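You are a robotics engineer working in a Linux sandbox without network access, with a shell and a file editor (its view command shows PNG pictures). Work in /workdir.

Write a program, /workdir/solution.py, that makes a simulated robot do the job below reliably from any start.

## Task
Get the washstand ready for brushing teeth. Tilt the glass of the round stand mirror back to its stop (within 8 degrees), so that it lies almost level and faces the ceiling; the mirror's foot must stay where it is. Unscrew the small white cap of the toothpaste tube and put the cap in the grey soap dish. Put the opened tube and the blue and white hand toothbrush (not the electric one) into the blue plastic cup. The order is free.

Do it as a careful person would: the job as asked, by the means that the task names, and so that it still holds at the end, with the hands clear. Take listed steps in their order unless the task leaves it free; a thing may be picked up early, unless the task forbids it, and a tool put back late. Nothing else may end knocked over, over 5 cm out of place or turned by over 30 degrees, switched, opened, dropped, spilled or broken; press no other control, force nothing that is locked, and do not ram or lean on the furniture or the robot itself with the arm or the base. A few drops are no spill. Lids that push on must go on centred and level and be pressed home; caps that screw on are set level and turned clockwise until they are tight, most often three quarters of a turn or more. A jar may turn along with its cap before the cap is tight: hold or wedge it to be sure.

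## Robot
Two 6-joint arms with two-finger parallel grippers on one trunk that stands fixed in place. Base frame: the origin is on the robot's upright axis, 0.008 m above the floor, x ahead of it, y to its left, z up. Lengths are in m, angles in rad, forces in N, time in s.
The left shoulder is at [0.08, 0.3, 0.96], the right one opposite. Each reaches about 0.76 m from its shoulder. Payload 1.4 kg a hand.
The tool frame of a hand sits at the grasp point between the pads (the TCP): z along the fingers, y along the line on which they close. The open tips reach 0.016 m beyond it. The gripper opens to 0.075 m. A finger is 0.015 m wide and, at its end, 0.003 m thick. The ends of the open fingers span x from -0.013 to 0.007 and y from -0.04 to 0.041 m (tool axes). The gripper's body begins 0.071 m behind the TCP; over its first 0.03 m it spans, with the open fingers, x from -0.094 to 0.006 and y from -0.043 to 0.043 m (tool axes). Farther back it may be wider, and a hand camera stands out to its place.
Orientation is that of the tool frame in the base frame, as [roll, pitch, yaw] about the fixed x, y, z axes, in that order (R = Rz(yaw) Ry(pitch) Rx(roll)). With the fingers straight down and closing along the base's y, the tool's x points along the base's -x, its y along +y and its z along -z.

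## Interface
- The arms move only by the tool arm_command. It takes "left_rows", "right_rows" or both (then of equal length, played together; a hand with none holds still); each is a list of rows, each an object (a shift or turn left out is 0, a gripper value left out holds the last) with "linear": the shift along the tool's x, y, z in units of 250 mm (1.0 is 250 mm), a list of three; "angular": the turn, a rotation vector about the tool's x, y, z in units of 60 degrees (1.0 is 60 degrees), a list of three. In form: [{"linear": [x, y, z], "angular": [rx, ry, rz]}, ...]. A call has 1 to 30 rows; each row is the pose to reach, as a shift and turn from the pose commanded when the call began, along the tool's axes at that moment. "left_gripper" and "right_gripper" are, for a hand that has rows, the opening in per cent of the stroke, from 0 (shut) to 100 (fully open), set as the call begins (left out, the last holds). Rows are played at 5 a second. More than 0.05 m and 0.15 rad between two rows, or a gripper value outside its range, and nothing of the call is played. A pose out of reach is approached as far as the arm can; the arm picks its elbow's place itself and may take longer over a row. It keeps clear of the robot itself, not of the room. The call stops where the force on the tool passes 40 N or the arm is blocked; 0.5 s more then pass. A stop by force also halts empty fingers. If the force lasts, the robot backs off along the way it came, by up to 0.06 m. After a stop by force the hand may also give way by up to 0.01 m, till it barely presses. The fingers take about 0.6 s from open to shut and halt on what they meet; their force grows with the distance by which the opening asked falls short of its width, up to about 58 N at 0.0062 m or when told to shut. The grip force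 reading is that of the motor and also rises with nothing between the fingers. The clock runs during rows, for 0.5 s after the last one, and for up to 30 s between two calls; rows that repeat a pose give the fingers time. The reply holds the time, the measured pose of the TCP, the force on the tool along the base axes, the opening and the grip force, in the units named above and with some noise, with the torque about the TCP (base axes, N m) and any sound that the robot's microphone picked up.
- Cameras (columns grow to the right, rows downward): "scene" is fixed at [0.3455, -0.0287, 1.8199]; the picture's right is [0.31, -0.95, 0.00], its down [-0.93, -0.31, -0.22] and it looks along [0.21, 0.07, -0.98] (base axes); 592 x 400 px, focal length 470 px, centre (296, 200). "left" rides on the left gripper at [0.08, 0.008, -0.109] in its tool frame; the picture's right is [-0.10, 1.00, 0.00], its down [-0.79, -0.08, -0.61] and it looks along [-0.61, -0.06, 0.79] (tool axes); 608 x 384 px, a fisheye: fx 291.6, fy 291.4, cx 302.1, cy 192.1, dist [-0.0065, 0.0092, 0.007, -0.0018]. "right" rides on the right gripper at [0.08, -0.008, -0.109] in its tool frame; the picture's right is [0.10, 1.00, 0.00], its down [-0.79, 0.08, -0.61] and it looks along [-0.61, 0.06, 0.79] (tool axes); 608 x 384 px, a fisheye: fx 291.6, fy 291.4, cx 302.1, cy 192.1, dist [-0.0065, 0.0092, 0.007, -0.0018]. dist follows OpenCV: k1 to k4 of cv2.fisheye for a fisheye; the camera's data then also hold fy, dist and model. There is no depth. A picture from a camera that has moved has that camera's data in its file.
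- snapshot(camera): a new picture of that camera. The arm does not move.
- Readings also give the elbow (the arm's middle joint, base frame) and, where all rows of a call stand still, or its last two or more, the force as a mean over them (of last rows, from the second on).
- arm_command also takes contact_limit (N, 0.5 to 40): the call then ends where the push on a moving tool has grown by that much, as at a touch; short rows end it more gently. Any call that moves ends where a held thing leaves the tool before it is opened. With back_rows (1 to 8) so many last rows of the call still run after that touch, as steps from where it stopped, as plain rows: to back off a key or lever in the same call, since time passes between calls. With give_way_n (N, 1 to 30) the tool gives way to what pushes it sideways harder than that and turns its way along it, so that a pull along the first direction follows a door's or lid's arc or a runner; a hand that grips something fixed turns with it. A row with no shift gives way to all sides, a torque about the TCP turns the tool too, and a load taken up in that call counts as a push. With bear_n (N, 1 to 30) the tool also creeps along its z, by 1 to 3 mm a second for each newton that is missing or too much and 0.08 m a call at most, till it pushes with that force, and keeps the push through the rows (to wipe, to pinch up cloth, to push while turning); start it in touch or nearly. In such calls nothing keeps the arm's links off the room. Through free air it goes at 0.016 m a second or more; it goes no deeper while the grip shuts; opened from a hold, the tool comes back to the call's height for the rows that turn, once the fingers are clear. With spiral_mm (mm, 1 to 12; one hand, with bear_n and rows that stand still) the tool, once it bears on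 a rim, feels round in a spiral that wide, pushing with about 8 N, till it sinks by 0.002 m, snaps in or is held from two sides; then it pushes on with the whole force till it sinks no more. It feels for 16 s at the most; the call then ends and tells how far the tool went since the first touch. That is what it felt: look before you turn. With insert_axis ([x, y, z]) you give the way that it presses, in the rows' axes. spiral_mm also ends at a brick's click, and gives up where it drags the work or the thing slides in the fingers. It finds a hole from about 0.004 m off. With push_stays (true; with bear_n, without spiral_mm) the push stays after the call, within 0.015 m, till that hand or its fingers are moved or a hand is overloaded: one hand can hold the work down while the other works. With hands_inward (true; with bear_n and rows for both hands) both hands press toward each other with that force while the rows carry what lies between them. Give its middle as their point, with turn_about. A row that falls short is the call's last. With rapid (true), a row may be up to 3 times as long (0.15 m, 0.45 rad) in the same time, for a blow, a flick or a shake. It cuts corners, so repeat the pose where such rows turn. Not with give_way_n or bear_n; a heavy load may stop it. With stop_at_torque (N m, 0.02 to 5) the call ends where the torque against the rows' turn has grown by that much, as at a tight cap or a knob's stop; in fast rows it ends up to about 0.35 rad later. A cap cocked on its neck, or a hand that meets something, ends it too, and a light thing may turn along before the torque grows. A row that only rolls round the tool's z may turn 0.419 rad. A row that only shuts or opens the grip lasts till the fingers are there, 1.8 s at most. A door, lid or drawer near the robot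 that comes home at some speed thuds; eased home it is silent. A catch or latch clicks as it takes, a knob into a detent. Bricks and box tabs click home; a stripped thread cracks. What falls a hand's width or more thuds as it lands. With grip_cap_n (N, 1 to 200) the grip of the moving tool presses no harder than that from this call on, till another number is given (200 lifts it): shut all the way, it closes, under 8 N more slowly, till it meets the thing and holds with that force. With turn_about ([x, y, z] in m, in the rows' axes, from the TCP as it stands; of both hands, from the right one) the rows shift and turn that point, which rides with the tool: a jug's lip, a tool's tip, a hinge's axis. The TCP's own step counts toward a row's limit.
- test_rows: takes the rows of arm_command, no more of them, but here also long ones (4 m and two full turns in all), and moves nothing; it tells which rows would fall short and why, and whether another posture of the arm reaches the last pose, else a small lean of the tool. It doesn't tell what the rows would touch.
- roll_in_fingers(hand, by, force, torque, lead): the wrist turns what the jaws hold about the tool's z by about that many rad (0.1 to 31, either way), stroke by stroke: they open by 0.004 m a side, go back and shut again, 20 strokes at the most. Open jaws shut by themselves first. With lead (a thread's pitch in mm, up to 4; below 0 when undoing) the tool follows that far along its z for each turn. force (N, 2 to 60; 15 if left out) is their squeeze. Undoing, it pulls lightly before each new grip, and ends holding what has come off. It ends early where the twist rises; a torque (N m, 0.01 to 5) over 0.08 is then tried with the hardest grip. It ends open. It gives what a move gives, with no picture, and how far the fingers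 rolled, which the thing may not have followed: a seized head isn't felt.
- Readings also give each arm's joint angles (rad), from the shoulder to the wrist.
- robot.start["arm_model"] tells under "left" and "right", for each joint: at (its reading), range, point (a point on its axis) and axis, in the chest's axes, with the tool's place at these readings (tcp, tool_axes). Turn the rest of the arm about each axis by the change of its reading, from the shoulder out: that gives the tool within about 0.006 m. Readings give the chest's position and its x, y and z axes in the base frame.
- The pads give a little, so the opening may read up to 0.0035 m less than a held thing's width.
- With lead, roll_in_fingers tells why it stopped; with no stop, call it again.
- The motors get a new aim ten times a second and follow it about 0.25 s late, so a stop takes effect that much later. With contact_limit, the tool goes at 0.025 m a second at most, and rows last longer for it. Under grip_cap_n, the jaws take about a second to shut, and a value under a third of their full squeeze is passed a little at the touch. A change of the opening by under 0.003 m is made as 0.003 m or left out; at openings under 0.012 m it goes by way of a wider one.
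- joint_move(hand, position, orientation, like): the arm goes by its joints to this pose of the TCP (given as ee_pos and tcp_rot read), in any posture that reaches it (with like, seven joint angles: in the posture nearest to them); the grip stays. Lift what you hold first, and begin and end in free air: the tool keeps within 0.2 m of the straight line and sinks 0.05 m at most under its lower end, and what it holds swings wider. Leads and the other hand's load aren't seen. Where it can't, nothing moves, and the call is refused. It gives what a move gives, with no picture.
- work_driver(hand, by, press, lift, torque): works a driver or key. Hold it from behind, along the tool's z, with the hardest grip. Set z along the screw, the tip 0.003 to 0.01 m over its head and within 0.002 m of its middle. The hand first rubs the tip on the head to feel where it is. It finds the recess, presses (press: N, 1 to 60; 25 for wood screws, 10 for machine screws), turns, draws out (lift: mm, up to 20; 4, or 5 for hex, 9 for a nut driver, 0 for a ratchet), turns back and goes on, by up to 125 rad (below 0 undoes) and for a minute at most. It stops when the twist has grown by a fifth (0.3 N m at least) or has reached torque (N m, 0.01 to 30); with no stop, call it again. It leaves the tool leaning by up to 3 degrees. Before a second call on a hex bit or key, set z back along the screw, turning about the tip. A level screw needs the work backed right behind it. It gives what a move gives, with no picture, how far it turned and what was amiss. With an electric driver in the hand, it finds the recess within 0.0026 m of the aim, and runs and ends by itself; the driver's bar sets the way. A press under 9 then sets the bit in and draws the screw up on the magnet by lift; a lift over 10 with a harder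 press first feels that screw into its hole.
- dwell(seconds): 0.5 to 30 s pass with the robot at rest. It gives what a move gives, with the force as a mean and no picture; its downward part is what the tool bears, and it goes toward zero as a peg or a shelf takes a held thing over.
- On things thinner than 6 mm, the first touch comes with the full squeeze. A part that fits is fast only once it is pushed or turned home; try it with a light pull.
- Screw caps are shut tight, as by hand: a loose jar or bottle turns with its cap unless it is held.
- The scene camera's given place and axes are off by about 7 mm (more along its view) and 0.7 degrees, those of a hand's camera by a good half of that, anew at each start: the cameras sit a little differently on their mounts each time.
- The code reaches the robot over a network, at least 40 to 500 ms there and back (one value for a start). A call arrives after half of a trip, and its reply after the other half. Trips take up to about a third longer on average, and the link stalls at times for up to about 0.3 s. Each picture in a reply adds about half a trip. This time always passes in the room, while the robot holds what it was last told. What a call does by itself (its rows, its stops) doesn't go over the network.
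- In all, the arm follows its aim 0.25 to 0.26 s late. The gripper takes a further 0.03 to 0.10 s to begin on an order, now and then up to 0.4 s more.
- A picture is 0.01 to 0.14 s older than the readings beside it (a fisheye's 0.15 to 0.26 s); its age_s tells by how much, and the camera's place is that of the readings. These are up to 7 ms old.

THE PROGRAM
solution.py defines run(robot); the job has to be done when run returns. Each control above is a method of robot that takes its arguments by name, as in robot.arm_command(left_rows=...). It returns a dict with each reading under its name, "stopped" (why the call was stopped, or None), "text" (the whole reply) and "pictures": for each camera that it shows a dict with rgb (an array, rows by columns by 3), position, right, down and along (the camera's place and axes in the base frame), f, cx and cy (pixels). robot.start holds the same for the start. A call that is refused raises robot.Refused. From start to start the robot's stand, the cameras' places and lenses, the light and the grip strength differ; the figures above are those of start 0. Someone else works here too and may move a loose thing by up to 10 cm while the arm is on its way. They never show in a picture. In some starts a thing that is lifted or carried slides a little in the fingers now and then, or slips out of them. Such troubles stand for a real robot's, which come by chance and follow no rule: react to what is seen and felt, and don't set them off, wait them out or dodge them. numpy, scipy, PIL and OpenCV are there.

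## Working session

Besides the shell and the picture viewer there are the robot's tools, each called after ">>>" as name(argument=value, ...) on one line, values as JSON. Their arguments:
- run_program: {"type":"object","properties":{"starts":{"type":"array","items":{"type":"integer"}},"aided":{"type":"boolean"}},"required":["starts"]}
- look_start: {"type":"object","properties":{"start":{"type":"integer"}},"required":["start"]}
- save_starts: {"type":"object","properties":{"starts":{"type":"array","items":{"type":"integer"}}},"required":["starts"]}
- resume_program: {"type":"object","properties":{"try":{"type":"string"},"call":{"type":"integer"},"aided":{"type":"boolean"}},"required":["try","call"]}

Start 0 reads:
clock: 0.0
left_ee_pos: [0.397, 0.2996, 0.884]
left_tcp_rot: [3.135, 0.002, 3.132]
left_contact_force: [0.8, 0.0, 0.1]
left_ft_torque: [0.01, 0.05, 0.01]
left_gripper_width: 0.0749
left_grasp_force: 0.1
left_joint angles: [0.005, 0.466, 0.0, 1.632, 1.042, 1.578, -0.003]
left_elbow: [0.199, 0.299, 1.196]
right_ee_pos: [0.3985, -0.3011, 0.8844]
right_tcp_rot: [3.138, 0.007, 3.142]
right_contact_force: [-0.1, -0.2, 0.7]
right_ft_torque: [0.02, 0.0, -0.01]
right_gripper_width: 0.0749
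right_grasp_force: 0.0
right_joint angles: [-0.005, 0.466, 0.0, 1.628, 1.038, 1.566, -0.005]
right_elbow: [0.199, -0.301, 1.196]
chest position: [-0.0001, -0.0, 0.96]
chest axes: [[1.0, 0.0, 0.0], [0.0, 1.0, 0.0], [0.0, 0.0, 1.0]]
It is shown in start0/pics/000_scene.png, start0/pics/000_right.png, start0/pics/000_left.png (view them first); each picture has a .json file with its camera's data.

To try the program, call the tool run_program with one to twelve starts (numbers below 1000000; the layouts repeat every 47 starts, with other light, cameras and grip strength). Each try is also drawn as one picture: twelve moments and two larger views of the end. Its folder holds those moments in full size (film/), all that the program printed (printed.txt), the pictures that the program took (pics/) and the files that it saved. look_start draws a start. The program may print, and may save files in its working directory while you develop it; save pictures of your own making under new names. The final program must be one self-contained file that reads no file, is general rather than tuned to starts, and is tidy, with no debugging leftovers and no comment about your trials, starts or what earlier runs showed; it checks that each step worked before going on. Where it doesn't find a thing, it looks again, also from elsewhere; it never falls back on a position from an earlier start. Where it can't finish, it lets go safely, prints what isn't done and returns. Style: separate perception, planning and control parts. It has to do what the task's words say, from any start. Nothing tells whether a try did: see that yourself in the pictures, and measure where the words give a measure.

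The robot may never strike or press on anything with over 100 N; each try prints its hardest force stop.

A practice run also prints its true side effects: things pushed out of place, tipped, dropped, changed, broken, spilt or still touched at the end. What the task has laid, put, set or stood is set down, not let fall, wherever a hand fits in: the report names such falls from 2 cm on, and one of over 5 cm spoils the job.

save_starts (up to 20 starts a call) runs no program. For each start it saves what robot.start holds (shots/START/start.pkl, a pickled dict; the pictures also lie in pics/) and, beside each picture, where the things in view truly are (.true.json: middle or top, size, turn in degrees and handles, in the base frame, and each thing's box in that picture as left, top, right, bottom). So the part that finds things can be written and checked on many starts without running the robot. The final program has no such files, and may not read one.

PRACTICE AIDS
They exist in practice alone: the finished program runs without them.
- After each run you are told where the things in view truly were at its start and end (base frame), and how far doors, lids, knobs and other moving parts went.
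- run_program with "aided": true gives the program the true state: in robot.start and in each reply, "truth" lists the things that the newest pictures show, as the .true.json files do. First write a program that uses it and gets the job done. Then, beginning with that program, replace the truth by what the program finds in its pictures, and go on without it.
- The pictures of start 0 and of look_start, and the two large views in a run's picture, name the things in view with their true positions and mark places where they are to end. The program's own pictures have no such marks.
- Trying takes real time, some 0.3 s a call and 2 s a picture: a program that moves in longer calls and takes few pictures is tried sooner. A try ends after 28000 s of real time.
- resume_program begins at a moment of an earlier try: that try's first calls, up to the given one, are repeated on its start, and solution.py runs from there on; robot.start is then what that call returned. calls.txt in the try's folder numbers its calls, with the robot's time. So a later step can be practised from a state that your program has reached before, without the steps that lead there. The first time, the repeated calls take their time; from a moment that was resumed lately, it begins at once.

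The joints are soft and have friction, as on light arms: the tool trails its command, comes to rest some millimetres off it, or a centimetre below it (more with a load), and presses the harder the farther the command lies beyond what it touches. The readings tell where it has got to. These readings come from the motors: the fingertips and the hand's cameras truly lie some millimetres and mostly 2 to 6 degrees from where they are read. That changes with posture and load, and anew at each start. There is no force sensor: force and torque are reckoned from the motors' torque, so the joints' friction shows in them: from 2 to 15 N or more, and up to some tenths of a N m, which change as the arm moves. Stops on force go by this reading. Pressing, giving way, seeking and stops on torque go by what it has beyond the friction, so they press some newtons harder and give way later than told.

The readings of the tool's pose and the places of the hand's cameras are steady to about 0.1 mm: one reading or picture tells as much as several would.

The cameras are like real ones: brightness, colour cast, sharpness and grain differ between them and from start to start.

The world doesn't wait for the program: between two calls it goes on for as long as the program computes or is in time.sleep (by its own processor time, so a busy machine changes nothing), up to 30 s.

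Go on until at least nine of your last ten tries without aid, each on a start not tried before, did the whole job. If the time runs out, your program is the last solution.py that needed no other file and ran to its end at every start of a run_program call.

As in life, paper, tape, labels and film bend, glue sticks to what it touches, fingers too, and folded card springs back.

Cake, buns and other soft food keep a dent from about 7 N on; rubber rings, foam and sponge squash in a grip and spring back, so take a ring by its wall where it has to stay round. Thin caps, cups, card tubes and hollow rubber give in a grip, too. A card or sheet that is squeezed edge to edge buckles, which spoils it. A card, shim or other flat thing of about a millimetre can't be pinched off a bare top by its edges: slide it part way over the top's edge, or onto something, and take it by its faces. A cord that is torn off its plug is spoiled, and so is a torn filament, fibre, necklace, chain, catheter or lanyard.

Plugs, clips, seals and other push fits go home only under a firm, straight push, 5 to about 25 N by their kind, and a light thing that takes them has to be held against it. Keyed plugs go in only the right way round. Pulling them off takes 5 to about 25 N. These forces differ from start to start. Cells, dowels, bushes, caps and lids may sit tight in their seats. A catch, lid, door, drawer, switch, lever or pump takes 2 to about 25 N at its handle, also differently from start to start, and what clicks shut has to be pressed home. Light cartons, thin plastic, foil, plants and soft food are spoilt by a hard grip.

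```bash
cd /workdir && ls -laR . | head -50 && cat start0/pics/*.json && nproc && free -g && python3 -c "import cv2, scipy, numpy; print(cv2.__version__, scipy.__version__, numpy.__version__)"; pip list 2>/dev/null
```

```text
.:
total 16
drwxr-xr-x  4 agent agent 4096 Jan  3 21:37 .
drwxr-xr-x 22 root  root  4096 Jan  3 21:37 ..
drwxr-xr-x  2 agent agent 4096 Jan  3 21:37 pics
drwxr-xr-x  3 agent agent 4096 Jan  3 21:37 start0

./pics:
total 8
drwxr-xr-x 2 agent agent 4096 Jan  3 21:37 .
drwxr-xr-x 4 agent agent 4096 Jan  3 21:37 ..

./start0:
total 12
drwxr-xr-x 3 agent agent 4096 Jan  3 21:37 .
drwxr-xr-x 4 agent agent 4096 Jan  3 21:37 ..
drwxr-xr-x 2 agent agent 4096 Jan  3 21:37 pics

./start0/pics:
total 1024
drwxr-xr-x 2 agent agent   4096 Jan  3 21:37 .
drwxr-xr-x 3 agent agent   4096 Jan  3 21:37 ..
-rw-r--r-- 1 agent agent    270 Jan  1  1970 000_left.json
-rw-r--r-- 1 agent agent 337140 Jan  1  1970 000_left.png
-rw-r--r-- 1 agent agent    272 Jan  1  1970 000_right.json
-rw-r--r-- 1 agent agent 311033 Jan  1  1970 000_right.png
-rw-r--r-- 1 agent agent    198 Jan  1  1970 000_scene.json
-rw-r--r-- 1 agent agent 375380 Jan  1  1970 000_scene.png
{"position": [0.3163, 0.3079, 0.9935], "right": [0.108, 0.9941, 0.0057], "down": [0.7849, -0.0888, 0.6132], "along": [0.61, -0.0618, -0.79], "f": 291.6, "cx": 302.1, "cy": 192.1, "fy": 291.4, "dist": [-0.0065, 0.0092, 0.007, -0.0018], "model": "fisheye", "age_s": 0.228}{"position": [0.318, -0.309, 0.9943], "right": [-0.0958, 0.9954, 0.0019], "down": [0.7828, 0.0742, 0.6178], "along": [0.6148, 0.0607, -0.7863], "f": 291.6, "cx": 302.1, "cy": 192.1, "fy": 291.4, "dist": [-0.0065, 0.0092, 0.007, -0.0018], "model": "fisheye", "age_s": 0.22}{"position": [0.3455, -0.0287, 1.8199], "right": [0.3145, -0.9493, 0.0], "down": [-0.9267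, -0.307, -0.2167], "along": [0.2057, 0.0682, -0.9762], "f": 470.0, "cx": 296.0, "cy": 200.0, "age_s": 0.064}2
               total        used        free      shared  buff/cache   available
Mem:               3           0           3           0           0           3
Swap:              0           0           0
4.12.0 1.16.1 2.3.5
```

View /workdir/start0/pics/000_scene.png

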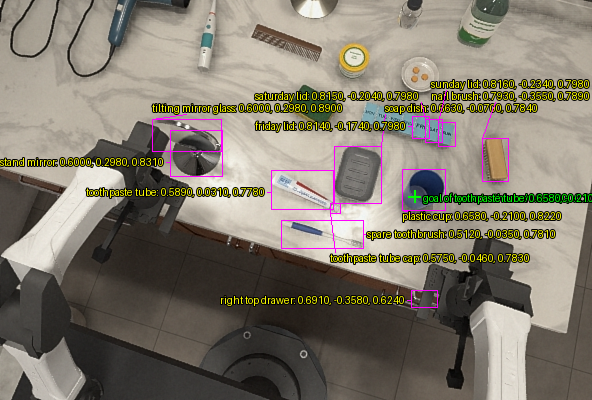

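View /workdir/start0/pics/000_right.png

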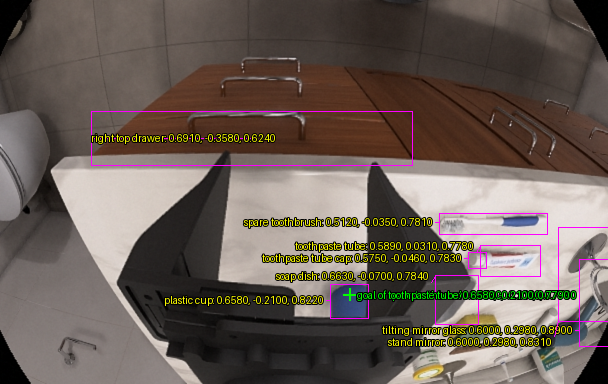

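View /workdir/start0/pics/000_left.png

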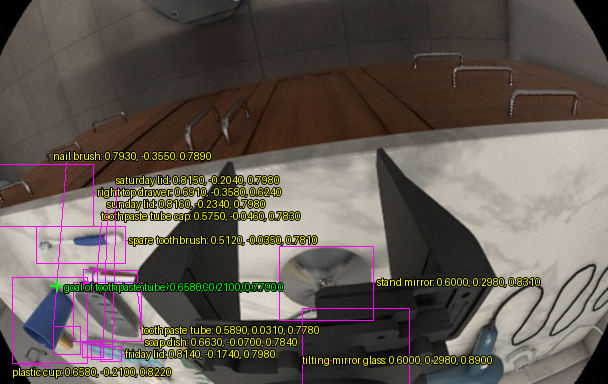

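>>> save_starts(starts=[0,1,2,3,4,5,6,7,8,9,10,11,12,13,14,15,16,17,18,19])

```text
shots/0: start.pkl, pics/000_scene.true.json, pics/000_right.true.json, pics/000_left.true.json
shots/1: start.pkl, pics/000_scene.true.json, pics/000_right.true.json, pics/000_left.true.json
shots/2: start.pkl, pics/000_scene.true.json, pics/000_right.true.json, pics/000_left.true.json
shots/3: start.pkl, pics/000_scene.true.json, pics/000_right.true.json, pics/000_left.true.json
shots/4: start.pkl, pics/000_scene.true.json, pics/000_right.true.json, pics/000_left.true.json
shots/5: start.pkl, pics/000_scene.true.json, pics/000_right.true.json, pics/000_left.true.json
shots/6: start.pkl, pics/000_scene.true.json, pics/000_right.true.json, pics/000_left.true.json
shots/7: start.pkl, pics/000_scene.true.json, pics/000_right.true.json, pics/000_left.true.json
shots/8: start.pkl, pics/000_scene.true.json, pics/000_right.true.json, pics/000_left.true.json
shots/9: start.pkl, pics/000_scene.true.json, pics/000_right.true.json, pics/000_left.true.json
shots/10: start.pkl, pics/000_scene.true.json, pics/000_right.true.json, pics/000_left.true.json
shots/11: start.pkl, pics/000_scene.true.json, pics/000_right.true.json, pics/000_left.true.json
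shots/12: start.pkl, pics/000_scene.true.json, pics/000_right.true.json, pics/000_left.true.json
shots/13: start.pkl, pics/000_scene.true.json, pics/000_right.true.json, pics/000_left.true.json
shots/14: start.pkl, pics/000_scene.true.json, pics/000_right.true.json, pics/000_left.true.json
shots/15: start.pkl, pics/000_scene.true.json, pics/000_right.true.json, pics/000_left.true.json
shots/16: start.pkl, pics/000_scene.true.json, pics/000_right.true.json, pics/000_left.true.json
shots/17: start.pkl, pics/000_scene.true.json, pics/000_right.true.json, pics/000_left.true.json
shots/18: start.pkl, pics/000_scene.true.json, pics/000_right.true.json, pics/000_left.true.json
shots/19: start.pkl, pics/000_scene.true.json, pics/000_right.true.json, pics/000_left.true.json
```

```bash
cd /workdir && ls shots/0 shots/0/pics && python3 -c "
import json,pickle
for c in ['scene','left','right']:
    d=json.load(open(f'shots/0/pics/000_{c}.true.json'))
    print(c, type(d))
    if c=='scene':
        print(json.dumps(d,indent=None)[:6000])
s=pickle.load(open('shots/0/start.pkl','rb'))
for k,v in s.items():
    if k=='pictures':
        for c,p in v.items(): print(c,{a:(b if a!='rgb' else b.shape) for a,b in p.items()})
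    else: print(k,':',v)
"
```

```text
shots/0:
pics
start.pkl

shots/0/pics:
000_left.json
000_left.png
000_left.true.json
000_right.json
000_right.png
000_right.true.json
000_scene.json
000_scene.png
000_scene.true.json
scene <class 'dict'>
{"time_s": 0.0, "things": [{"name": "tilting mirror glass", "centre": [0.6, 0.298, 0.89], "handles": [[0.6, 0.298, 0.956]], "moves": "turns", "axis": [-0.03, 1.0, 0.0], "pivot": [0.6, 0.298, 0.89], "now": 0.0, "shut_open": [0.0, 80.0], "box": [152, 119, 221, 151]}, {"name": "spare toothbrush", "centre": [0.512, -0.035, 0.781], "size": [0.19, 0.015, 0.017], "yaw": -88.0, "tilt": 0, "foot_top_z": [0.772, 0.789], "handles": [[0.51, 0.003, 0.777]], "box": [281, 220, 363, 248]}, {"name": "plastic cup", "centre": [0.658, -0.21, 0.822], "size": [0.074, 0.072, 0.1], "yaw": -178.0, "tilt": 0, "foot_top_z": [0.772, 0.872], "box": [402, 169, 445, 210]}, {"name": "toothpaste tube", "centre": [0.589, 0.031, 0.778], "size": [0.037, 0.02, 0.158], "yaw": 169.0, "tilt": 86, "foot_top_z": [0.763, 0.793], "box": [271, 170, 333, 209]}, {"name": "stand mirror", "centre": [0.6, 0.298, 0.831], "size": [0.112, 0.162, 0.118], "yaw": -178.0, "tilt": 0, "foot_top_z": [0.772, 0.891], "box": [170, 130, 222, 176]}, {"name": "toothpaste tube cap", "centre": [0.575, -0.046, 0.783], "size": [0.018, 0.018, 0.017], "yaw": 169.0, "tilt": 86, "foot_top_z": [0.773, 0.792], "box": [330, 203, 340, 213]}, {"name": "soap dish", "centre": [0.663, -0.07, 0.784], "size": [0.125, 0.09, 0.024], "yaw": -178.0, "tilt": 0, "foot_top_z": [0.772, 0.796], "box": [334, 146, 381, 203]}, {"name": "right top drawer", "centre": [0.691, -0.358, 0.624], "handles": [[0.453, -0.365, 0.65]], "moves": "slides", "axis": [-1.0, -0.03, 0.0], "now": 0.0, "shut_open": [0.0, 0.38], "box": [411, 290,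 437, 307]}, {"name": "nail brush", "centre": [0.793, -0.355, 0.789], "size": [0.095, 0.036, 0.034], "yaw": -158.0, "tilt": 0, "foot_top_z": [0.772, 0.806], "box": [482, 138, 508, 181]}, {"name": "sunday lid", "centre": [0.816, -0.234, 0.798], "handles": [[0.793, -0.235, 0.798]], "moves": "turns", "axis": [-0.03, 1.0, 0.0], "pivot": [0.841, -0.233, 0.798], "now": -0.0, "shut_open": [0.0, 115.0], "box": [438, 122, 455, 146]}, {"name": "saturday lid", "centre": [0.815, -0.204, 0.798], "handles": [[0.792, -0.205, 0.798]], "moves": "turns", "axis": [-0.03, 1.0, 0.0], "pivot": [0.84, -0.203, 0.798], "now": -0.0, "shut_open": [0.0, 115.0], "box": [425, 119, 442, 142]}, {"name": "friday lid", "centre": [0.814, -0.174, 0.798], "handles": [[0.791, -0.175, 0.798]], "moves": "turns", "axis": [-0.03, 1.0, 0.0], "pivot": [0.839, -0.173, 0.798], "now": -0.0, "shut_open": [0.0, 115.0], "box": [412, 116, 429, 138]}]}
left <class 'dict'>
right <class 'dict'>
stopped : None
text : clock: 0.0
left_ee_pos: [0.397, 0.2996, 0.884]
left_tcp_rot: [3.135, 0.002, 3.132]
left_contact_force: [0.8, 0.0, 0.1]
left_ft_torque: [0.01, 0.05, 0.01]
left_gripper_width: 0.0749
left_grasp_force: 0.1
left_joint angles: [0.005, 0.466, 0.0, 1.632, 1.042, 1.578, -0.003]
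left_elbow: [0.199, 0.299, 1.196]
right_ee_pos: [0.3985, -0.3011, 0.8844]
right_tcp_rot: [3.138, 0.007, 3.142]
right_contact_force: [-0.1, -0.2, 0.7]
right_ft_torque: [0.02, 0.0, -0.01]
right_gripper_width: 0.0749
right_grasp_force: 0.0
right_joint angles: [-0.005, 0.466, 0.0, 1.628, 1.038, 1.566, -0.005]
right_elbow: [0.199, -0.301, 1.196]
chest position: [-0.0001, -0.0, 0.96]
chest axes: [[1.0, 0.0, 0.0], [0.0, 1.0, 0.0], [0.0, 0.0, 1.0]]
clock : 0.0
left_ee_pos : [0.397, 0.2996, 0.884]
left_tcp_rot : [3.135, 0.002, 3.132]
left_contact_force : [0.8, 0.0, 0.1]
left_ft_torque : [0.01, 0.05, 0.01]
left_gripper_width : 0.0749
left_grasp_force : 0.1
left_joint angles : [0.005, 0.466, 0.0, 1.632, 1.042, 1.578, -0.003]
left_elbow : [0.199, 0.299, 1.196]
right_ee_pos : [0.3985, -0.3011, 0.8844]
right_tcp_rot : [3.138, 0.007, 3.142]
right_contact_force : [-0.1, -0.2, 0.7]
right_ft_torque : [0.02, 0.0, -0.01]
right_gripper_width : 0.0749
right_grasp_force : 0.0
right_joint angles : [-0.005, 0.466, 0.0, 1.628, 1.038, 1.566, -0.005]
right_elbow : [0.199, -0.301, 1.196]
chest position : [-0.0001, -0.0, 0.96]
chest axes : [[1.0, 0.0, 0.0], [0.0, 1.0, 0.0], [0.0, 0.0, 1.0]]
scene {'position': array([ 0.3455, -0.0287,  1.8199]), 'right': array([ 0.3145, -0.9493,  0.    ]), 'down': array([-0.9267, -0.307 , -0.2167]), 'along': array([ 0.2057,  0.0682, -0.9762]), 'f': 470.0, 'cx': 296.0, 'cy': 200.0, 'age_s': 0.064, 'rgb': (400, 592, 3)}
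right {'position': array([ 0.318 , -0.309 ,  0.9943]), 'right': array([-0.0958,  0.9954,  0.0019]), 'down': array([0.7828, 0.0742, 0.6178]), 'along': array([ 0.6148,  0.0607, -0.7863]), 'f': 291.6, 'cx': 302.1, 'cy': 192.1, 'fy': 291.4, 'dist': array([-0.0065,  0.0092,  0.007 , -0.0018]), 'model': 'fisheye', 'age_s': 0.22, 'rgb': (384, 608, 3)}
left {'position': array([0.3163, 0.3079, 0.9935]), 'right': array([0.108 , 0.9941, 0.0057]), 'down': array([ 0.7849, -0.0888,  0.6132]), 'along': array([ 0.61  , -0.0618, -0.79  ]), 'f': 291.6, 'cx': 302.1, 'cy': 192.1, 'fy': 291.4, 'dist': array([-0.0065,  0.0092,  0.007 , -0.0018]), 'model': 'fisheye', 'age_s': 0.228, 'rgb': (384, 608, 3)}
arm_model : {'left': {'at': [0.00524, 0.46635, 0.0, 1.63206, 1.04196, 1.57813, -0.00367], 'range': [[-2.58309, 3.01942], [-1.53589, 2.05949], [0.0, 0.0], [0.03491, 3.05433], [-1.53589, 1.53589], [0.03491, 3.10669], [-2.05949, 2.05949]], 'point': [[0.06, 0.3, -0.0409], [0.08, 0.2999, 0.0], [0.08, 0.2999, 0.0], [0.1987, 0.2992, 0.2358], [0.4406, 0.298, 0.1643], [0.4802, 0.2978, 0.0903], [0.4407, 0.2983, 0.055]], 'axis': [[0.0, 0.0, -1.0], [0.0052, 1.0, 0.0], [0.0, 0.0, 0.0], [0.0052, 1.0, 0.0], [0.0052, 1.0, 0.0], [1.0, -0.0052, 0.0012], [-0.0013, -0.0074, 1.0]], 'slides': [False, False, False, False, False, False, False], 'tcp': [0.3969, 0.2996, -0.0761], 'tool_axes': [[-1.0, 0.009, -0.0012], [0.009, 0.9999, 0.0074], [0.0013, 0.0074, -1.0]]}, 'right': {'at': [-0.00489, 0.4667, 0.0, 1.62926, 1.03899, 1.56643, -0.00454], 'range': [[-2.58309, 3.01942], [-1.53589, 2.05949], [0.0, 0.0], [0.03491, 3.05433], [-1.53589, 1.53589], [0.03491, 3.10669], [-2.05949, 2.05949]], 'point': [[0.06, -0.3, -0.0409], [0.08, -0.3001, 0.0], [0.08, -0.3001, 0.0], [0.1988, -0.3007, 0.2358], [0.4409, -0.3018, 0.1649], [0.4808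, -0.3021, 0.0911], [0.4416, -0.3017, 0.0556]], 'axis': [[0.0, 0.0, 1.0], [0.0049, 1.0, 0.0], [0.0, 0.0, 0.0], [0.0049, 1.0, 0.0], [0.0049, 1.0, 0.0], [-1.0, 0.0049, -0.0067], [0.0067, 0.0043, -1.0]], 'slides': [False, False, False, False, False, False, False], 'tcp': [0.3985, -0.3011, -0.0757], 'tool_axes': [[-1.0, 0.0004, -0.0067], [0.0004, 1.0, 0.0043], [0.0067, 0.0043, -1.0]]}}
```

>>> save_starts(starts=[20,21,22,23,24,25,26,27,28,29,30,31,32,33,34,35,36,37,38,39])

```text
shots/20: start.pkl, pics/000_scene.true.json, pics/000_right.true.json, pics/000_left.true.json
shots/21: start.pkl, pics/000_scene.true.json, pics/000_right.true.json, pics/000_left.true.json
shots/22: start.pkl, pics/000_scene.true.json, pics/000_right.true.json, pics/000_left.true.json
shots/23: start.pkl, pics/000_scene.true.json, pics/000_right.true.json, pics/000_left.true.json
shots/24: start.pkl, pics/000_scene.true.json, pics/000_right.true.json, pics/000_left.true.json
shots/25: start.pkl, pics/000_scene.true.json, pics/000_right.true.json, pics/000_left.true.json
shots/26: start.pkl, pics/000_scene.true.json, pics/000_right.true.json, pics/000_left.true.json
shots/27: start.pkl, pics/000_scene.true.json, pics/000_right.true.json, pics/000_left.true.json
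shots/28: start.pkl, pics/000_scene.true.json, pics/000_right.true.json, pics/000_left.true.json
shots/29: start.pkl, pics/000_scene.true.json, pics/000_right.true.json, pics/000_left.true.json
shots/30: start.pkl, pics/000_scene.true.json, pics/000_right.true.json, pics/000_left.true.json
shots/31: start.pkl, pics/000_scene.true.json, pics/000_right.true.json, pics/000_left.true.json
shots/32: start.pkl, pics/000_scene.true.json, pics/000_right.true.json, pics/000_left.true.json
shots/33: start.pkl, pics/000_scene.true.json, pics/000_right.true.json, pics/000_left.true.json
shots/34: start.pkl, pics/000_scene.true.json, pics/000_right.true.json, pics/000_left.true.json
shots/35: start.pkl, pics/000_scene.true.json, pics/000_right.true.json, pics/000_left.true.json
shots/36: start.pkl, pics/000_scene.true.json, pics/000_right.true.json, pics/000_left.true.json
shots/37: start.pkl, pics/000_scene.true.json, pics/000_right.true.json, pics/000_left.true.json
shots/38: start.pkl, pics/000_scene.true.json, pics/000_right.true.json, pics/000_left.true.json
shots/39: start.pkl, pics/000_scene.true.json, pics/000_right.true.json, pics/000_left.true.json
```

>>> save_starts(starts=[40,41,42,43,44,45,46,47,48,49,50,51,52,53,54,55,56,57,58,59])

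```text
shots/40: start.pkl, pics/000_scene.true.json, pics/000_right.true.json, pics/000_left.true.json
shots/41: start.pkl, pics/000_scene.true.json, pics/000_right.true.json, pics/000_left.true.json
shots/42: start.pkl, pics/000_scene.true.json, pics/000_right.true.json, pics/000_left.true.json
shots/43: start.pkl, pics/000_scene.true.json, pics/000_right.true.json, pics/000_left.true.json
shots/44: start.pkl, pics/000_scene.true.json, pics/000_right.true.json, pics/000_left.true.json
shots/45: start.pkl, pics/000_scene.true.json, pics/000_right.true.json, pics/000_left.true.json
shots/46: start.pkl, pics/000_scene.true.json, pics/000_right.true.json, pics/000_left.true.json
shots/47: start.pkl, pics/000_scene.true.json, pics/000_right.true.json, pics/000_left.true.json
shots/48: start.pkl, pics/000_scene.true.json, pics/000_right.true.json, pics/000_left.true.json
shots/49: start.pkl, pics/000_scene.true.json, pics/000_right.true.json, pics/000_left.true.json
shots/50: start.pkl, pics/000_scene.true.json, pics/000_right.true.json, pics/000_left.true.json
shots/51: start.pkl, pics/000_scene.true.json, pics/000_right.true.json, pics/000_left.true.json
shots/52: start.pkl, pics/000_scene.true.json, pics/000_right.true.json, pics/000_left.true.json
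shots/53: start.pkl, pics/000_scene.true.json, pics/000_right.true.json, pics/000_left.true.json
shots/54: start.pkl, pics/000_scene.true.json, pics/000_right.true.json, pics/000_left.true.json
shots/55: start.pkl, pics/000_scene.true.json, pics/000_right.true.json, pics/000_left.true.json
shots/56: start.pkl, pics/000_scene.true.json, pics/000_right.true.json, pics/000_left.true.json
shots/57: start.pkl, pics/000_scene.true.json, pics/000_right.true.json, pics/000_left.true.json
shots/58: start.pkl, pics/000_scene.true.json, pics/000_right.true.json, pics/000_left.true.json
shots/59: start.pkl, pics/000_scene.true.json, pics/000_right.true.json, pics/000_left.true.json
```

```bash
mkdir -p /workdir/dev && cd /workdir && cat > dev/common.py <<'E'
import json,pickle,numpy as np,cv2
def start(n): return pickle.load(open(f'/workdir/shots/{n}/start.pkl','rb'))
def truth(n):
    T={}
    for c in ['left','right','scene']:
        for t in json.load(open(f'/workdir/shots/{n}/pics/000_{c}.true.json'))['things']:
            T[t['name']]=dict(t,cam=c)
    return T
def save(p,rgb): cv2.imwrite(p,rgb[...,::-1] if rgb.ndim==3 else rgb)
def sheet(ims,cols):
    h=max(i.shape[0] for i in ims);w=max(i.shape[1] for i in ims)
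    rows=(len(ims)+cols-1)//cols
    S=np.zeros((rows*h,cols*w,3),np.uint8)
    for k,i in enumerate(ims):
        S[k//cols*h:k//cols*h+i.shape[0],k%cols*w:k%cols*w+i.shape[1]]=i
    return S
E
cd dev && python3 -c "
from common import *
names=set()
for n in range(60):
    T=truth(n); names|=set(T)
    def f(k):
        t=T.get(k)
        return 'none' if t is None else '%.3f,%.3f,%.3f y%s %s'%(*t['centre'],t.get('yaw'),t['cam'][0])
    tb=T['toothpaste tube'];cp=T.get('toothpaste tube cap')
    a=np.degrees(np.arctan2(*(np.array(cp['centre'])-tb['centre'])[1::-1])) if cp else 0
    print(n,'M',f('stand mirror'),'|T',f('toothpaste tube'),'%.0f'%a,'|B',f('spare toothbrush'),'|C',f('plastic cup'),'|D',f('soap dish'))
print(names)
for k in range(0,48,12):
    ims=[]
    for n in range(k,k+12):
        im=start(n)['pictures']['scene']['rgb'].copy(); cv2.putText(im,str(n),(5,390),0,0.8,(255,255,0),2); ims.append(im)
    save(f'/workdir/pics/sheet{k}.png',sheet(ims,3))
"
```

```text
0 M 0.600,0.298,0.831 y-178.0 s |T 0.589,0.031,0.778 y169.0 s -100 |B 0.512,-0.035,0.781 y-88.0 s |C 0.658,-0.210,0.822 y-178.0 s |D 0.663,-0.070,0.784 y-178.0 s
1 M 0.617,0.164,0.830 y174.0 s |T 0.569,-0.099,0.776 y161.0 s -109 |B 0.483,-0.154,0.779 y-96.0 s |C 0.604,-0.348,0.820 y174.0 s |D 0.628,-0.209,0.782 y174.0 s
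2 M 0.600,0.223,0.849 y-173.0 s |T 0.610,-0.044,0.795 y174.0 s -96 |B 0.538,-0.116,0.798 y-83.0 s |C 0.697,-0.279,0.840 y-173.0 s |D 0.691,-0.139,0.802 y-173.0 s
3 M 0.622,0.301,0.845 y-178.0 s |T 0.612,0.033,0.791 y170.0 s -100 |B 0.535,-0.033,0.794 y-88.0 s |C 0.681,-0.207,0.835 y-178.0 s |D 0.686,-0.067,0.797 y-178.0 s
4 M 0.615,0.165,0.844 y180.0 s |T 0.593,-0.101,0.790 y167.0 s -103 |B 0.513,-0.164,0.793 y-90.0 s |C 0.651,-0.345,0.834 y180.0 s |D 0.662,-0.205,0.796 y180.0 s
5 M 0.613,0.203,0.846 y180.0 s |T 0.592,-0.064,0.792 y167.0 s -103 |B 0.512,-0.127,0.795 y-90.0 s |C 0.651,-0.307,0.836 y180.0 s |D 0.661,-0.168,0.798 y180.0 s
6 M 0.659,0.272,0.844 y178.0 s |T 0.629,0.006,0.790 y166.0 s -104 |B 0.548,-0.054,0.793 y-92.0 s |C 0.681,-0.239,0.834 y178.0 s |D 0.696,-0.099,0.796 y178.0 s
7 M 0.626,0.212,0.842 y176.0 s |T 0.589,-0.053,0.788 y164.0 s -106 |B 0.505,-0.111,0.791 y-94.0 s |C 0.633,-0.299,0.833 y176.0 s |D 0.652,-0.160,0.795 y176.0 s
8 M 0.626,0.151,0.839 y175.0 s |T 0.585,-0.114,0.786 y163.0 s -107 |B 0.500,-0.170,0.788 y-95.0 s |C 0.625,-0.361,0.830 y175.0 s |D 0.647,-0.222,0.792 y175.0 s
9 M 0.644,0.226,0.847 y-177.0 s |T 0.639,-0.042,0.793 y171.0 s -99 |B 0.564,-0.110,0.796 y-87.0 s |C 0.714,-0.281,0.838 y-177.0 s |D 0.716,-0.141,0.800 y-177.0 s
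10 M 0.523,0.307,0.839 y-173.0 s |T 0.535,0.040,0.785 y174.0 s -95 |B 0.464,-0.032,0.788 y-83.0 s |C 0.625,-0.194,0.830 y-173.0 s |D 0.618,-0.054,0.792 y-173.0 s
11 M 0.571,0.172,0.833 y176.0 s |T 0.533,-0.093,0.780 y164.0 s -106 |B 0.449,-0.151,0.782 y-94.0 s |C 0.577,-0.340,0.824 y176.0 s |D 0.596,-0.201,0.786 y176.0 s
12 M 0.639,0.216,0.836 y173.0 s |T 0.588,-0.046,0.783 y161.0 s -109 |B 0.502,-0.100,0.785 y-97.0 s |C 0.620,-0.295,0.827 y173.0 s |D 0.646,-0.157,0.789 y173.0 s
13 M 0.602,0.169,0.836 y173.0 s |T 0.550,-0.093,0.782 y161.0 s -109 |B 0.464,-0.147,0.785 y-97.0 s |C 0.582,-0.342,0.827 y173.0 s |D 0.608,-0.204,0.789 y173.0 s
14 M 0.564,0.255,0.839 y-174.0 s |T 0.569,-0.012,0.785 y173.0 s -97 |B 0.496,-0.083,0.788 y-84.0 s |C 0.653,-0.248,0.830 y-174.0 s |D 0.649,-0.108,0.792 y-174.0 s
15 M 0.550,0.353,0.839 y-174.0 s |T 0.560,0.086,0.785 y174.0 s -96 |B 0.488,0.014,0.788 y-84.0 s |C 0.647,-0.149,0.829 y-174.0 s |D 0.642,-0.009,0.791 y-174.0 s
16 M 0.595,0.211,0.831 y177.0 s |T 0.559,-0.054,0.778 y164.0 s -106 |B 0.476,-0.112,0.780 y-93.0 s |C 0.605,-0.300,0.822 y177.0 s |D 0.623,-0.161,0.784 y177.0 s
17 M 0.612,0.145,0.841 y175.0 s |T 0.567,-0.118,0.788 y162.0 s -108 |B 0.482,-0.174,0.790 y-95.0 s |C 0.605,-0.366,0.832 y175.0 s |D 0.628,-0.228,0.794 y175.0 s
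18 M 0.563,0.270,0.833 y178.0 s |T 0.532,0.004,0.780 y165.0 s -104 |B 0.450,-0.056,0.782 y-92.0 s |C 0.583,-0.241,0.824 y178.0 s |D 0.599,-0.102,0.786 y178.0 s
19 M 0.618,0.226,0.831 y-180.0 s |T 0.598,-0.041,0.777 y168.0 s -102 |B 0.519,-0.104,0.780 y-90.0 s |C 0.659,-0.284,0.822 y-180.0 s |D 0.669,-0.144,0.784 y-180.0 s
20 M 0.598,0.179,0.837 y176.0 s |T 0.558,-0.086,0.784 y163.0 s -107 |B 0.474,-0.143,0.787 y-94.0 s |C 0.600,-0.333,0.828 y176.0 s |D 0.620,-0.194,0.790 y176.0 s
21 M 0.571,0.252,0.833 y176.0 s |T 0.533,-0.013,0.779 y164.0 s -106 |B 0.450,-0.071,0.782 y-94.0 s |C 0.578,-0.260,0.823 y176.0 s |D 0.597,-0.121,0.785 y176.0 s
22 M 0.597,0.234,0.847 y-174.0 s |T 0.605,-0.033,0.793 y174.0 s -96 |B 0.533,-0.105,0.796 y-84.0 s |C 0.692,-0.269,0.838 y-174.0 s |D 0.686,-0.128,0.800 y-174.0 s
23 M 0.589,0.277,0.832 y-173.0 s |T 0.600,0.009,0.779 y174.0 s -96 |B 0.528,-0.063,0.781 y-83.0 s |C 0.688,-0.225,0.823 y-173.0 s |D 0.682,-0.085,0.785 y-173.0 s
24 M 0.605,0.315,0.835 y-176.0 s |T 0.602,0.048,0.781 y171.0 s -99 |B 0.527,-0.021,0.784 y-86.0 s |C 0.678,-0.191,0.826 y-176.0 s |D 0.679,-0.051,0.788 y-176.0 s
25 M 0.528,0.313,0.833 y-174.0 s |T 0.534,0.046,0.780 y173.0 s -97 |B 0.461,-0.025,0.783 y-84.0 s |C 0.619,-0.190,0.824 y-174.0 s |D 0.615,-0.050,0.786 y-174.0 s
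26 M 0.599,0.259,0.846 y-176.0 s |T 0.599,-0.008,0.793 y172.0 s -98 |B 0.524,-0.078,0.795 y-86.0 s |C 0.677,-0.246,0.837 y-176.0 s |D 0.677,-0.106,0.799 y-176.0 s
27 M 0.548,0.344,0.833 y-174.0 s |T 0.557,0.077,0.780 y174.0 s -97 |B 0.485,0.005,0.782 y-84.0 s |C 0.643,-0.158,0.824 y-174.0 s |D 0.638,-0.018,0.786 y-174.0 s
28 M 0.615,0.311,0.847 y-174.0 s |T 0.622,0.043,0.793 y173.0 s -97 |B 0.549,-0.028,0.796 y-84.0 s |C 0.707,-0.192,0.837 y-174.0 s |D 0.702,-0.052,0.799 y-174.0 s
29 M 0.655,0.138,0.846 y174.0 s |T 0.606,-0.125,0.792 y161.0 s -109 |B 0.520,-0.179,0.795 y-96.0 s |C 0.639,-0.373,0.837 y174.0 s |D 0.664,-0.235,0.799 y174.0 s
30 M 0.533,0.337,0.837 y-175.0 s |T 0.535,0.070,0.783 y172.0 s -98 |B 0.461,0.000,0.786 y-85.0 s |C 0.615,-0.168,0.828 y-175.0 s |D 0.613,-0.028,0.790 y-175.0 s
31 M 0.643,0.187,0.843 y176.0 s |T 0.602,-0.078,0.789 y163.0 s -107 |B 0.518,-0.135,0.792 y-94.0 s |C 0.643,-0.325,0.833 y176.0 s |D 0.664,-0.186,0.795 y176.0 s
32 M 0.632,0.149,0.834 y175.0 s |T 0.586,-0.115,0.781 y162.0 s -108 |B 0.501,-0.170,0.783 y-95.0 s |C 0.623,-0.363,0.825 y175.0 s |D 0.646,-0.224,0.787 y175.0 s
33 M 0.607,0.286,0.838 y-177.0 s |T 0.601,0.019,0.784 y171.0 s -99 |B 0.525,-0.049,0.787 y-87.0 s |C 0.675,-0.221,0.828 y-177.0 s |D 0.677,-0.081,0.790 y-177.0 s
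34 M 0.622,0.178,0.832 y178.0 s |T 0.591,-0.087,0.778 y165.0 s -105 |B 0.509,-0.147,0.781 y-92.0 s |C 0.642,-0.333,0.823 y178.0 s |D 0.657,-0.193,0.785 y178.0 s
35 M 0.618,0.274,0.842 y-179.0 s |T 0.603,0.006,0.788 y169.0 s -101 |B 0.525,-0.059,0.791 y-89.0 s |C 0.669,-0.235,0.832 y-179.0 s |D 0.676,-0.095,0.794 y-179.0 s
36 M 0.596,0.273,0.833 y-173.0 s |T 0.607,0.005,0.779 y174.0 s -96 |B 0.535,-0.067,0.782 y-83.0 s |C 0.696,-0.229,0.824 y-173.0 s |D 0.689,-0.089,0.786 y-173.0 s
37 M 0.610,0.271,0.832 y-178.0 s |T 0.601,0.004,0.779 y170.0 s -100 |B 0.524,-0.063,0.781 y-88.0 s |C 0.671,-0.237,0.823 y-178.0 s |D 0.675,-0.096,0.785 y-178.0 s
38 M 0.627,0.219,0.843 y-180.0 s |T 0.607,-0.048,0.789 y168.0 s -102 |B 0.527,-0.112,0.792 y-90.0 s |C 0.667,-0.291,0.833 y-180.0 s |D 0.677,-0.151,0.795 y-180.0 s
39 M 0.579,0.303,0.839 y-175.0 s |T 0.581,0.036,0.785 y172.0 s -97 |B 0.507,-0.034,0.788 y-85.0 s |C 0.662,-0.202,0.830 y-175.0 s |D 0.660,-0.061,0.792 y-175.0 s
40 M 0.574,0.246,0.833 y-178.0 s |T 0.563,-0.022,0.779 y170.0 s -100 |B 0.486,-0.088,0.782 y-88.0 s |C 0.633,-0.263,0.823 y-178.0 s |D 0.638,-0.122,0.785 y-178.0 s
41 M 0.579,0.259,0.830 y-180.0 s |T 0.559,-0.008,0.777 y168.0 s -102 |B 0.480,-0.072,0.779 y-90.0 s |C 0.620,-0.251,0.821 y-180.0 s |D 0.630,-0.111,0.783 y-180.0 s
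42 M 0.640,0.169,0.847 y175.0 s |T 0.598,-0.095,0.793 y163.0 s -107 |B 0.514,-0.152,0.796 y-95.0 s |C 0.639,-0.343,0.837 y175.0 s |D 0.660,-0.204,0.799 y175.0 s
43 M 0.659,0.182,0.848 y175.0 s |T 0.615,-0.081,0.794 y162.0 s -108 |B 0.530,-0.137,0.797 y-95.0 s |C 0.653,-0.329,0.839 y175.0 s |D 0.676,-0.191,0.801 y175.0 s
44 M 0.594,0.254,0.831 y-176.0 s |T 0.592,-0.013,0.777 y171.0 s -99 |B 0.517,-0.082,0.780 y-86.0 s |C 0.669,-0.252,0.821 y-176.0 s |D 0.669,-0.111,0.783 y-176.0 s
45 M 0.592,0.235,0.849 y-173.0 s |T 0.604,-0.032,0.795 y174.0 s -96 |B 0.533,-0.105,0.798 y-83.0 s |C 0.693,-0.266,0.840 y-173.0 s |D 0.686,-0.126,0.802 y-173.0 s
46 M 0.544,0.253,0.834 y-175.0 s |T 0.548,-0.014,0.781 y173.0 s -97 |B 0.475,-0.085,0.784 y-85.0 s |C 0.631,-0.251,0.825 y-175.0 s |D 0.628,-0.111,0.787 y-175.0 s
47 M 0.600,0.298,0.842 y-178.0 s |T 0.589,0.031,0.788 y169.0 s -100 |B 0.512,-0.035,0.791 y-88.0 s |C 0.658,-0.210,0.832 y-178.0 s |D 0.663,-0.070,0.794 y-178.0 s
48 M 0.617,0.164,0.833 y174.0 s |T 0.569,-0.099,0.779 y161.0 s -109 |B 0.483,-0.154,0.782 y-96.0 s |C 0.604,-0.348,0.823 y174.0 s |D 0.628,-0.209,0.785 y174.0 s
49 M 0.544,0.267,0.835 y-173.0 s |T 0.554,0.000,0.782 y174.0 s -96 |B 0.482,-0.072,0.784 y-83.0 s |C 0.642,-0.235,0.826 y-173.0 s |D 0.636,-0.095,0.788 y-173.0 s
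50 M 0.622,0.301,0.848 y-178.0 s |T 0.612,0.033,0.794 y170.0 s -100 |B 0.535,-0.033,0.797 y-88.0 s |C 0.681,-0.207,0.839 y-178.0 s |D 0.686,-0.067,0.801 y-178.0 s
51 M 0.566,0.266,0.834 y180.0 s |T 0.544,-0.001,0.781 y167.0 s -103 |B 0.464,-0.063,0.783 y-90.0 s |C 0.602,-0.245,0.825 y180.0 s |D 0.613,-0.105,0.787 y180.0 s
52 M 0.613,0.203,0.834 y180.0 s |T 0.592,-0.064,0.780 y167.0 s -103 |B 0.512,-0.127,0.783 y-90.0 s |C 0.651,-0.307,0.824 y180.0 s |D 0.661,-0.168,0.786 y180.0 s
53 M 0.659,0.272,0.848 y178.0 s |T 0.629,0.006,0.794 y166.0 s -104 |B 0.548,-0.054,0.797 y-92.0 s |C 0.681,-0.239,0.838 y178.0 s |D 0.696,-0.099,0.800 y178.0 s
54 M 0.626,0.212,0.841 y176.0 s |T 0.589,-0.053,0.787 y164.0 s -106 |B 0.505,-0.111,0.790 y-94.0 s |C 0.633,-0.299,0.832 y176.0 s |D 0.652,-0.160,0.794 y176.0 s
55 M 0.626,0.151,0.843 y175.0 s |T 0.585,-0.114,0.789 y163.0 s -107 |B 0.500,-0.170,0.792 y-95.0 s |C 0.625,-0.361,0.833 y175.0 s |D 0.647,-0.222,0.795 y175.0 s
56 M 0.538,0.319,0.831 y-177.0 s |T 0.534,0.052,0.778 y171.0 s -100 |B 0.458,-0.016,0.780 y-87.0 s |C 0.609,-0.187,0.822 y-177.0 s |D 0.610,-0.047,0.784 y-177.0 s
57 M 0.523,0.307,0.832 y-173.0 s |T 0.535,0.040,0.778 y174.0 s -95 |B 0.464,-0.032,0.781 y-83.0 s |C 0.625,-0.194,0.822 y-173.0 s |D 0.618,-0.054,0.784 y-173.0 s
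58 M 0.571,0.172,0.839 y176.0 s |T 0.533,-0.093,0.785 y164.0 s -106 |B 0.449,-0.151,0.788 y-94.0 s |C 0.577,-0.340,0.830 y176.0 s |D 0.596,-0.201,0.792 y176.0 s
59 M 0.639,0.216,0.848 y173.0 s |T 0.588,-0.046,0.795 y161.0 s -109 |B 0.502,-0.100,0.797 y-97.0 s |C 0.620,-0.295,0.839 y173.0 s |D 0.646,-0.157,0.801 y173.0 s
{'right top drawer', 'left top drawer', 'tuesday lid', 'plastic cup', 'sunday lid', 'toothpaste tube cap', 'thursday lid', 'electric toothbrush', 'spare toothbrush', 'stand mirror', 'tilting mirror glass', 'sponge', 'toothpaste tube', 'soap dish', 'nail brush', 'monday lid', 'friday lid', 'weekly pill box', 'saturday lid', 'wednesday lid'}
```

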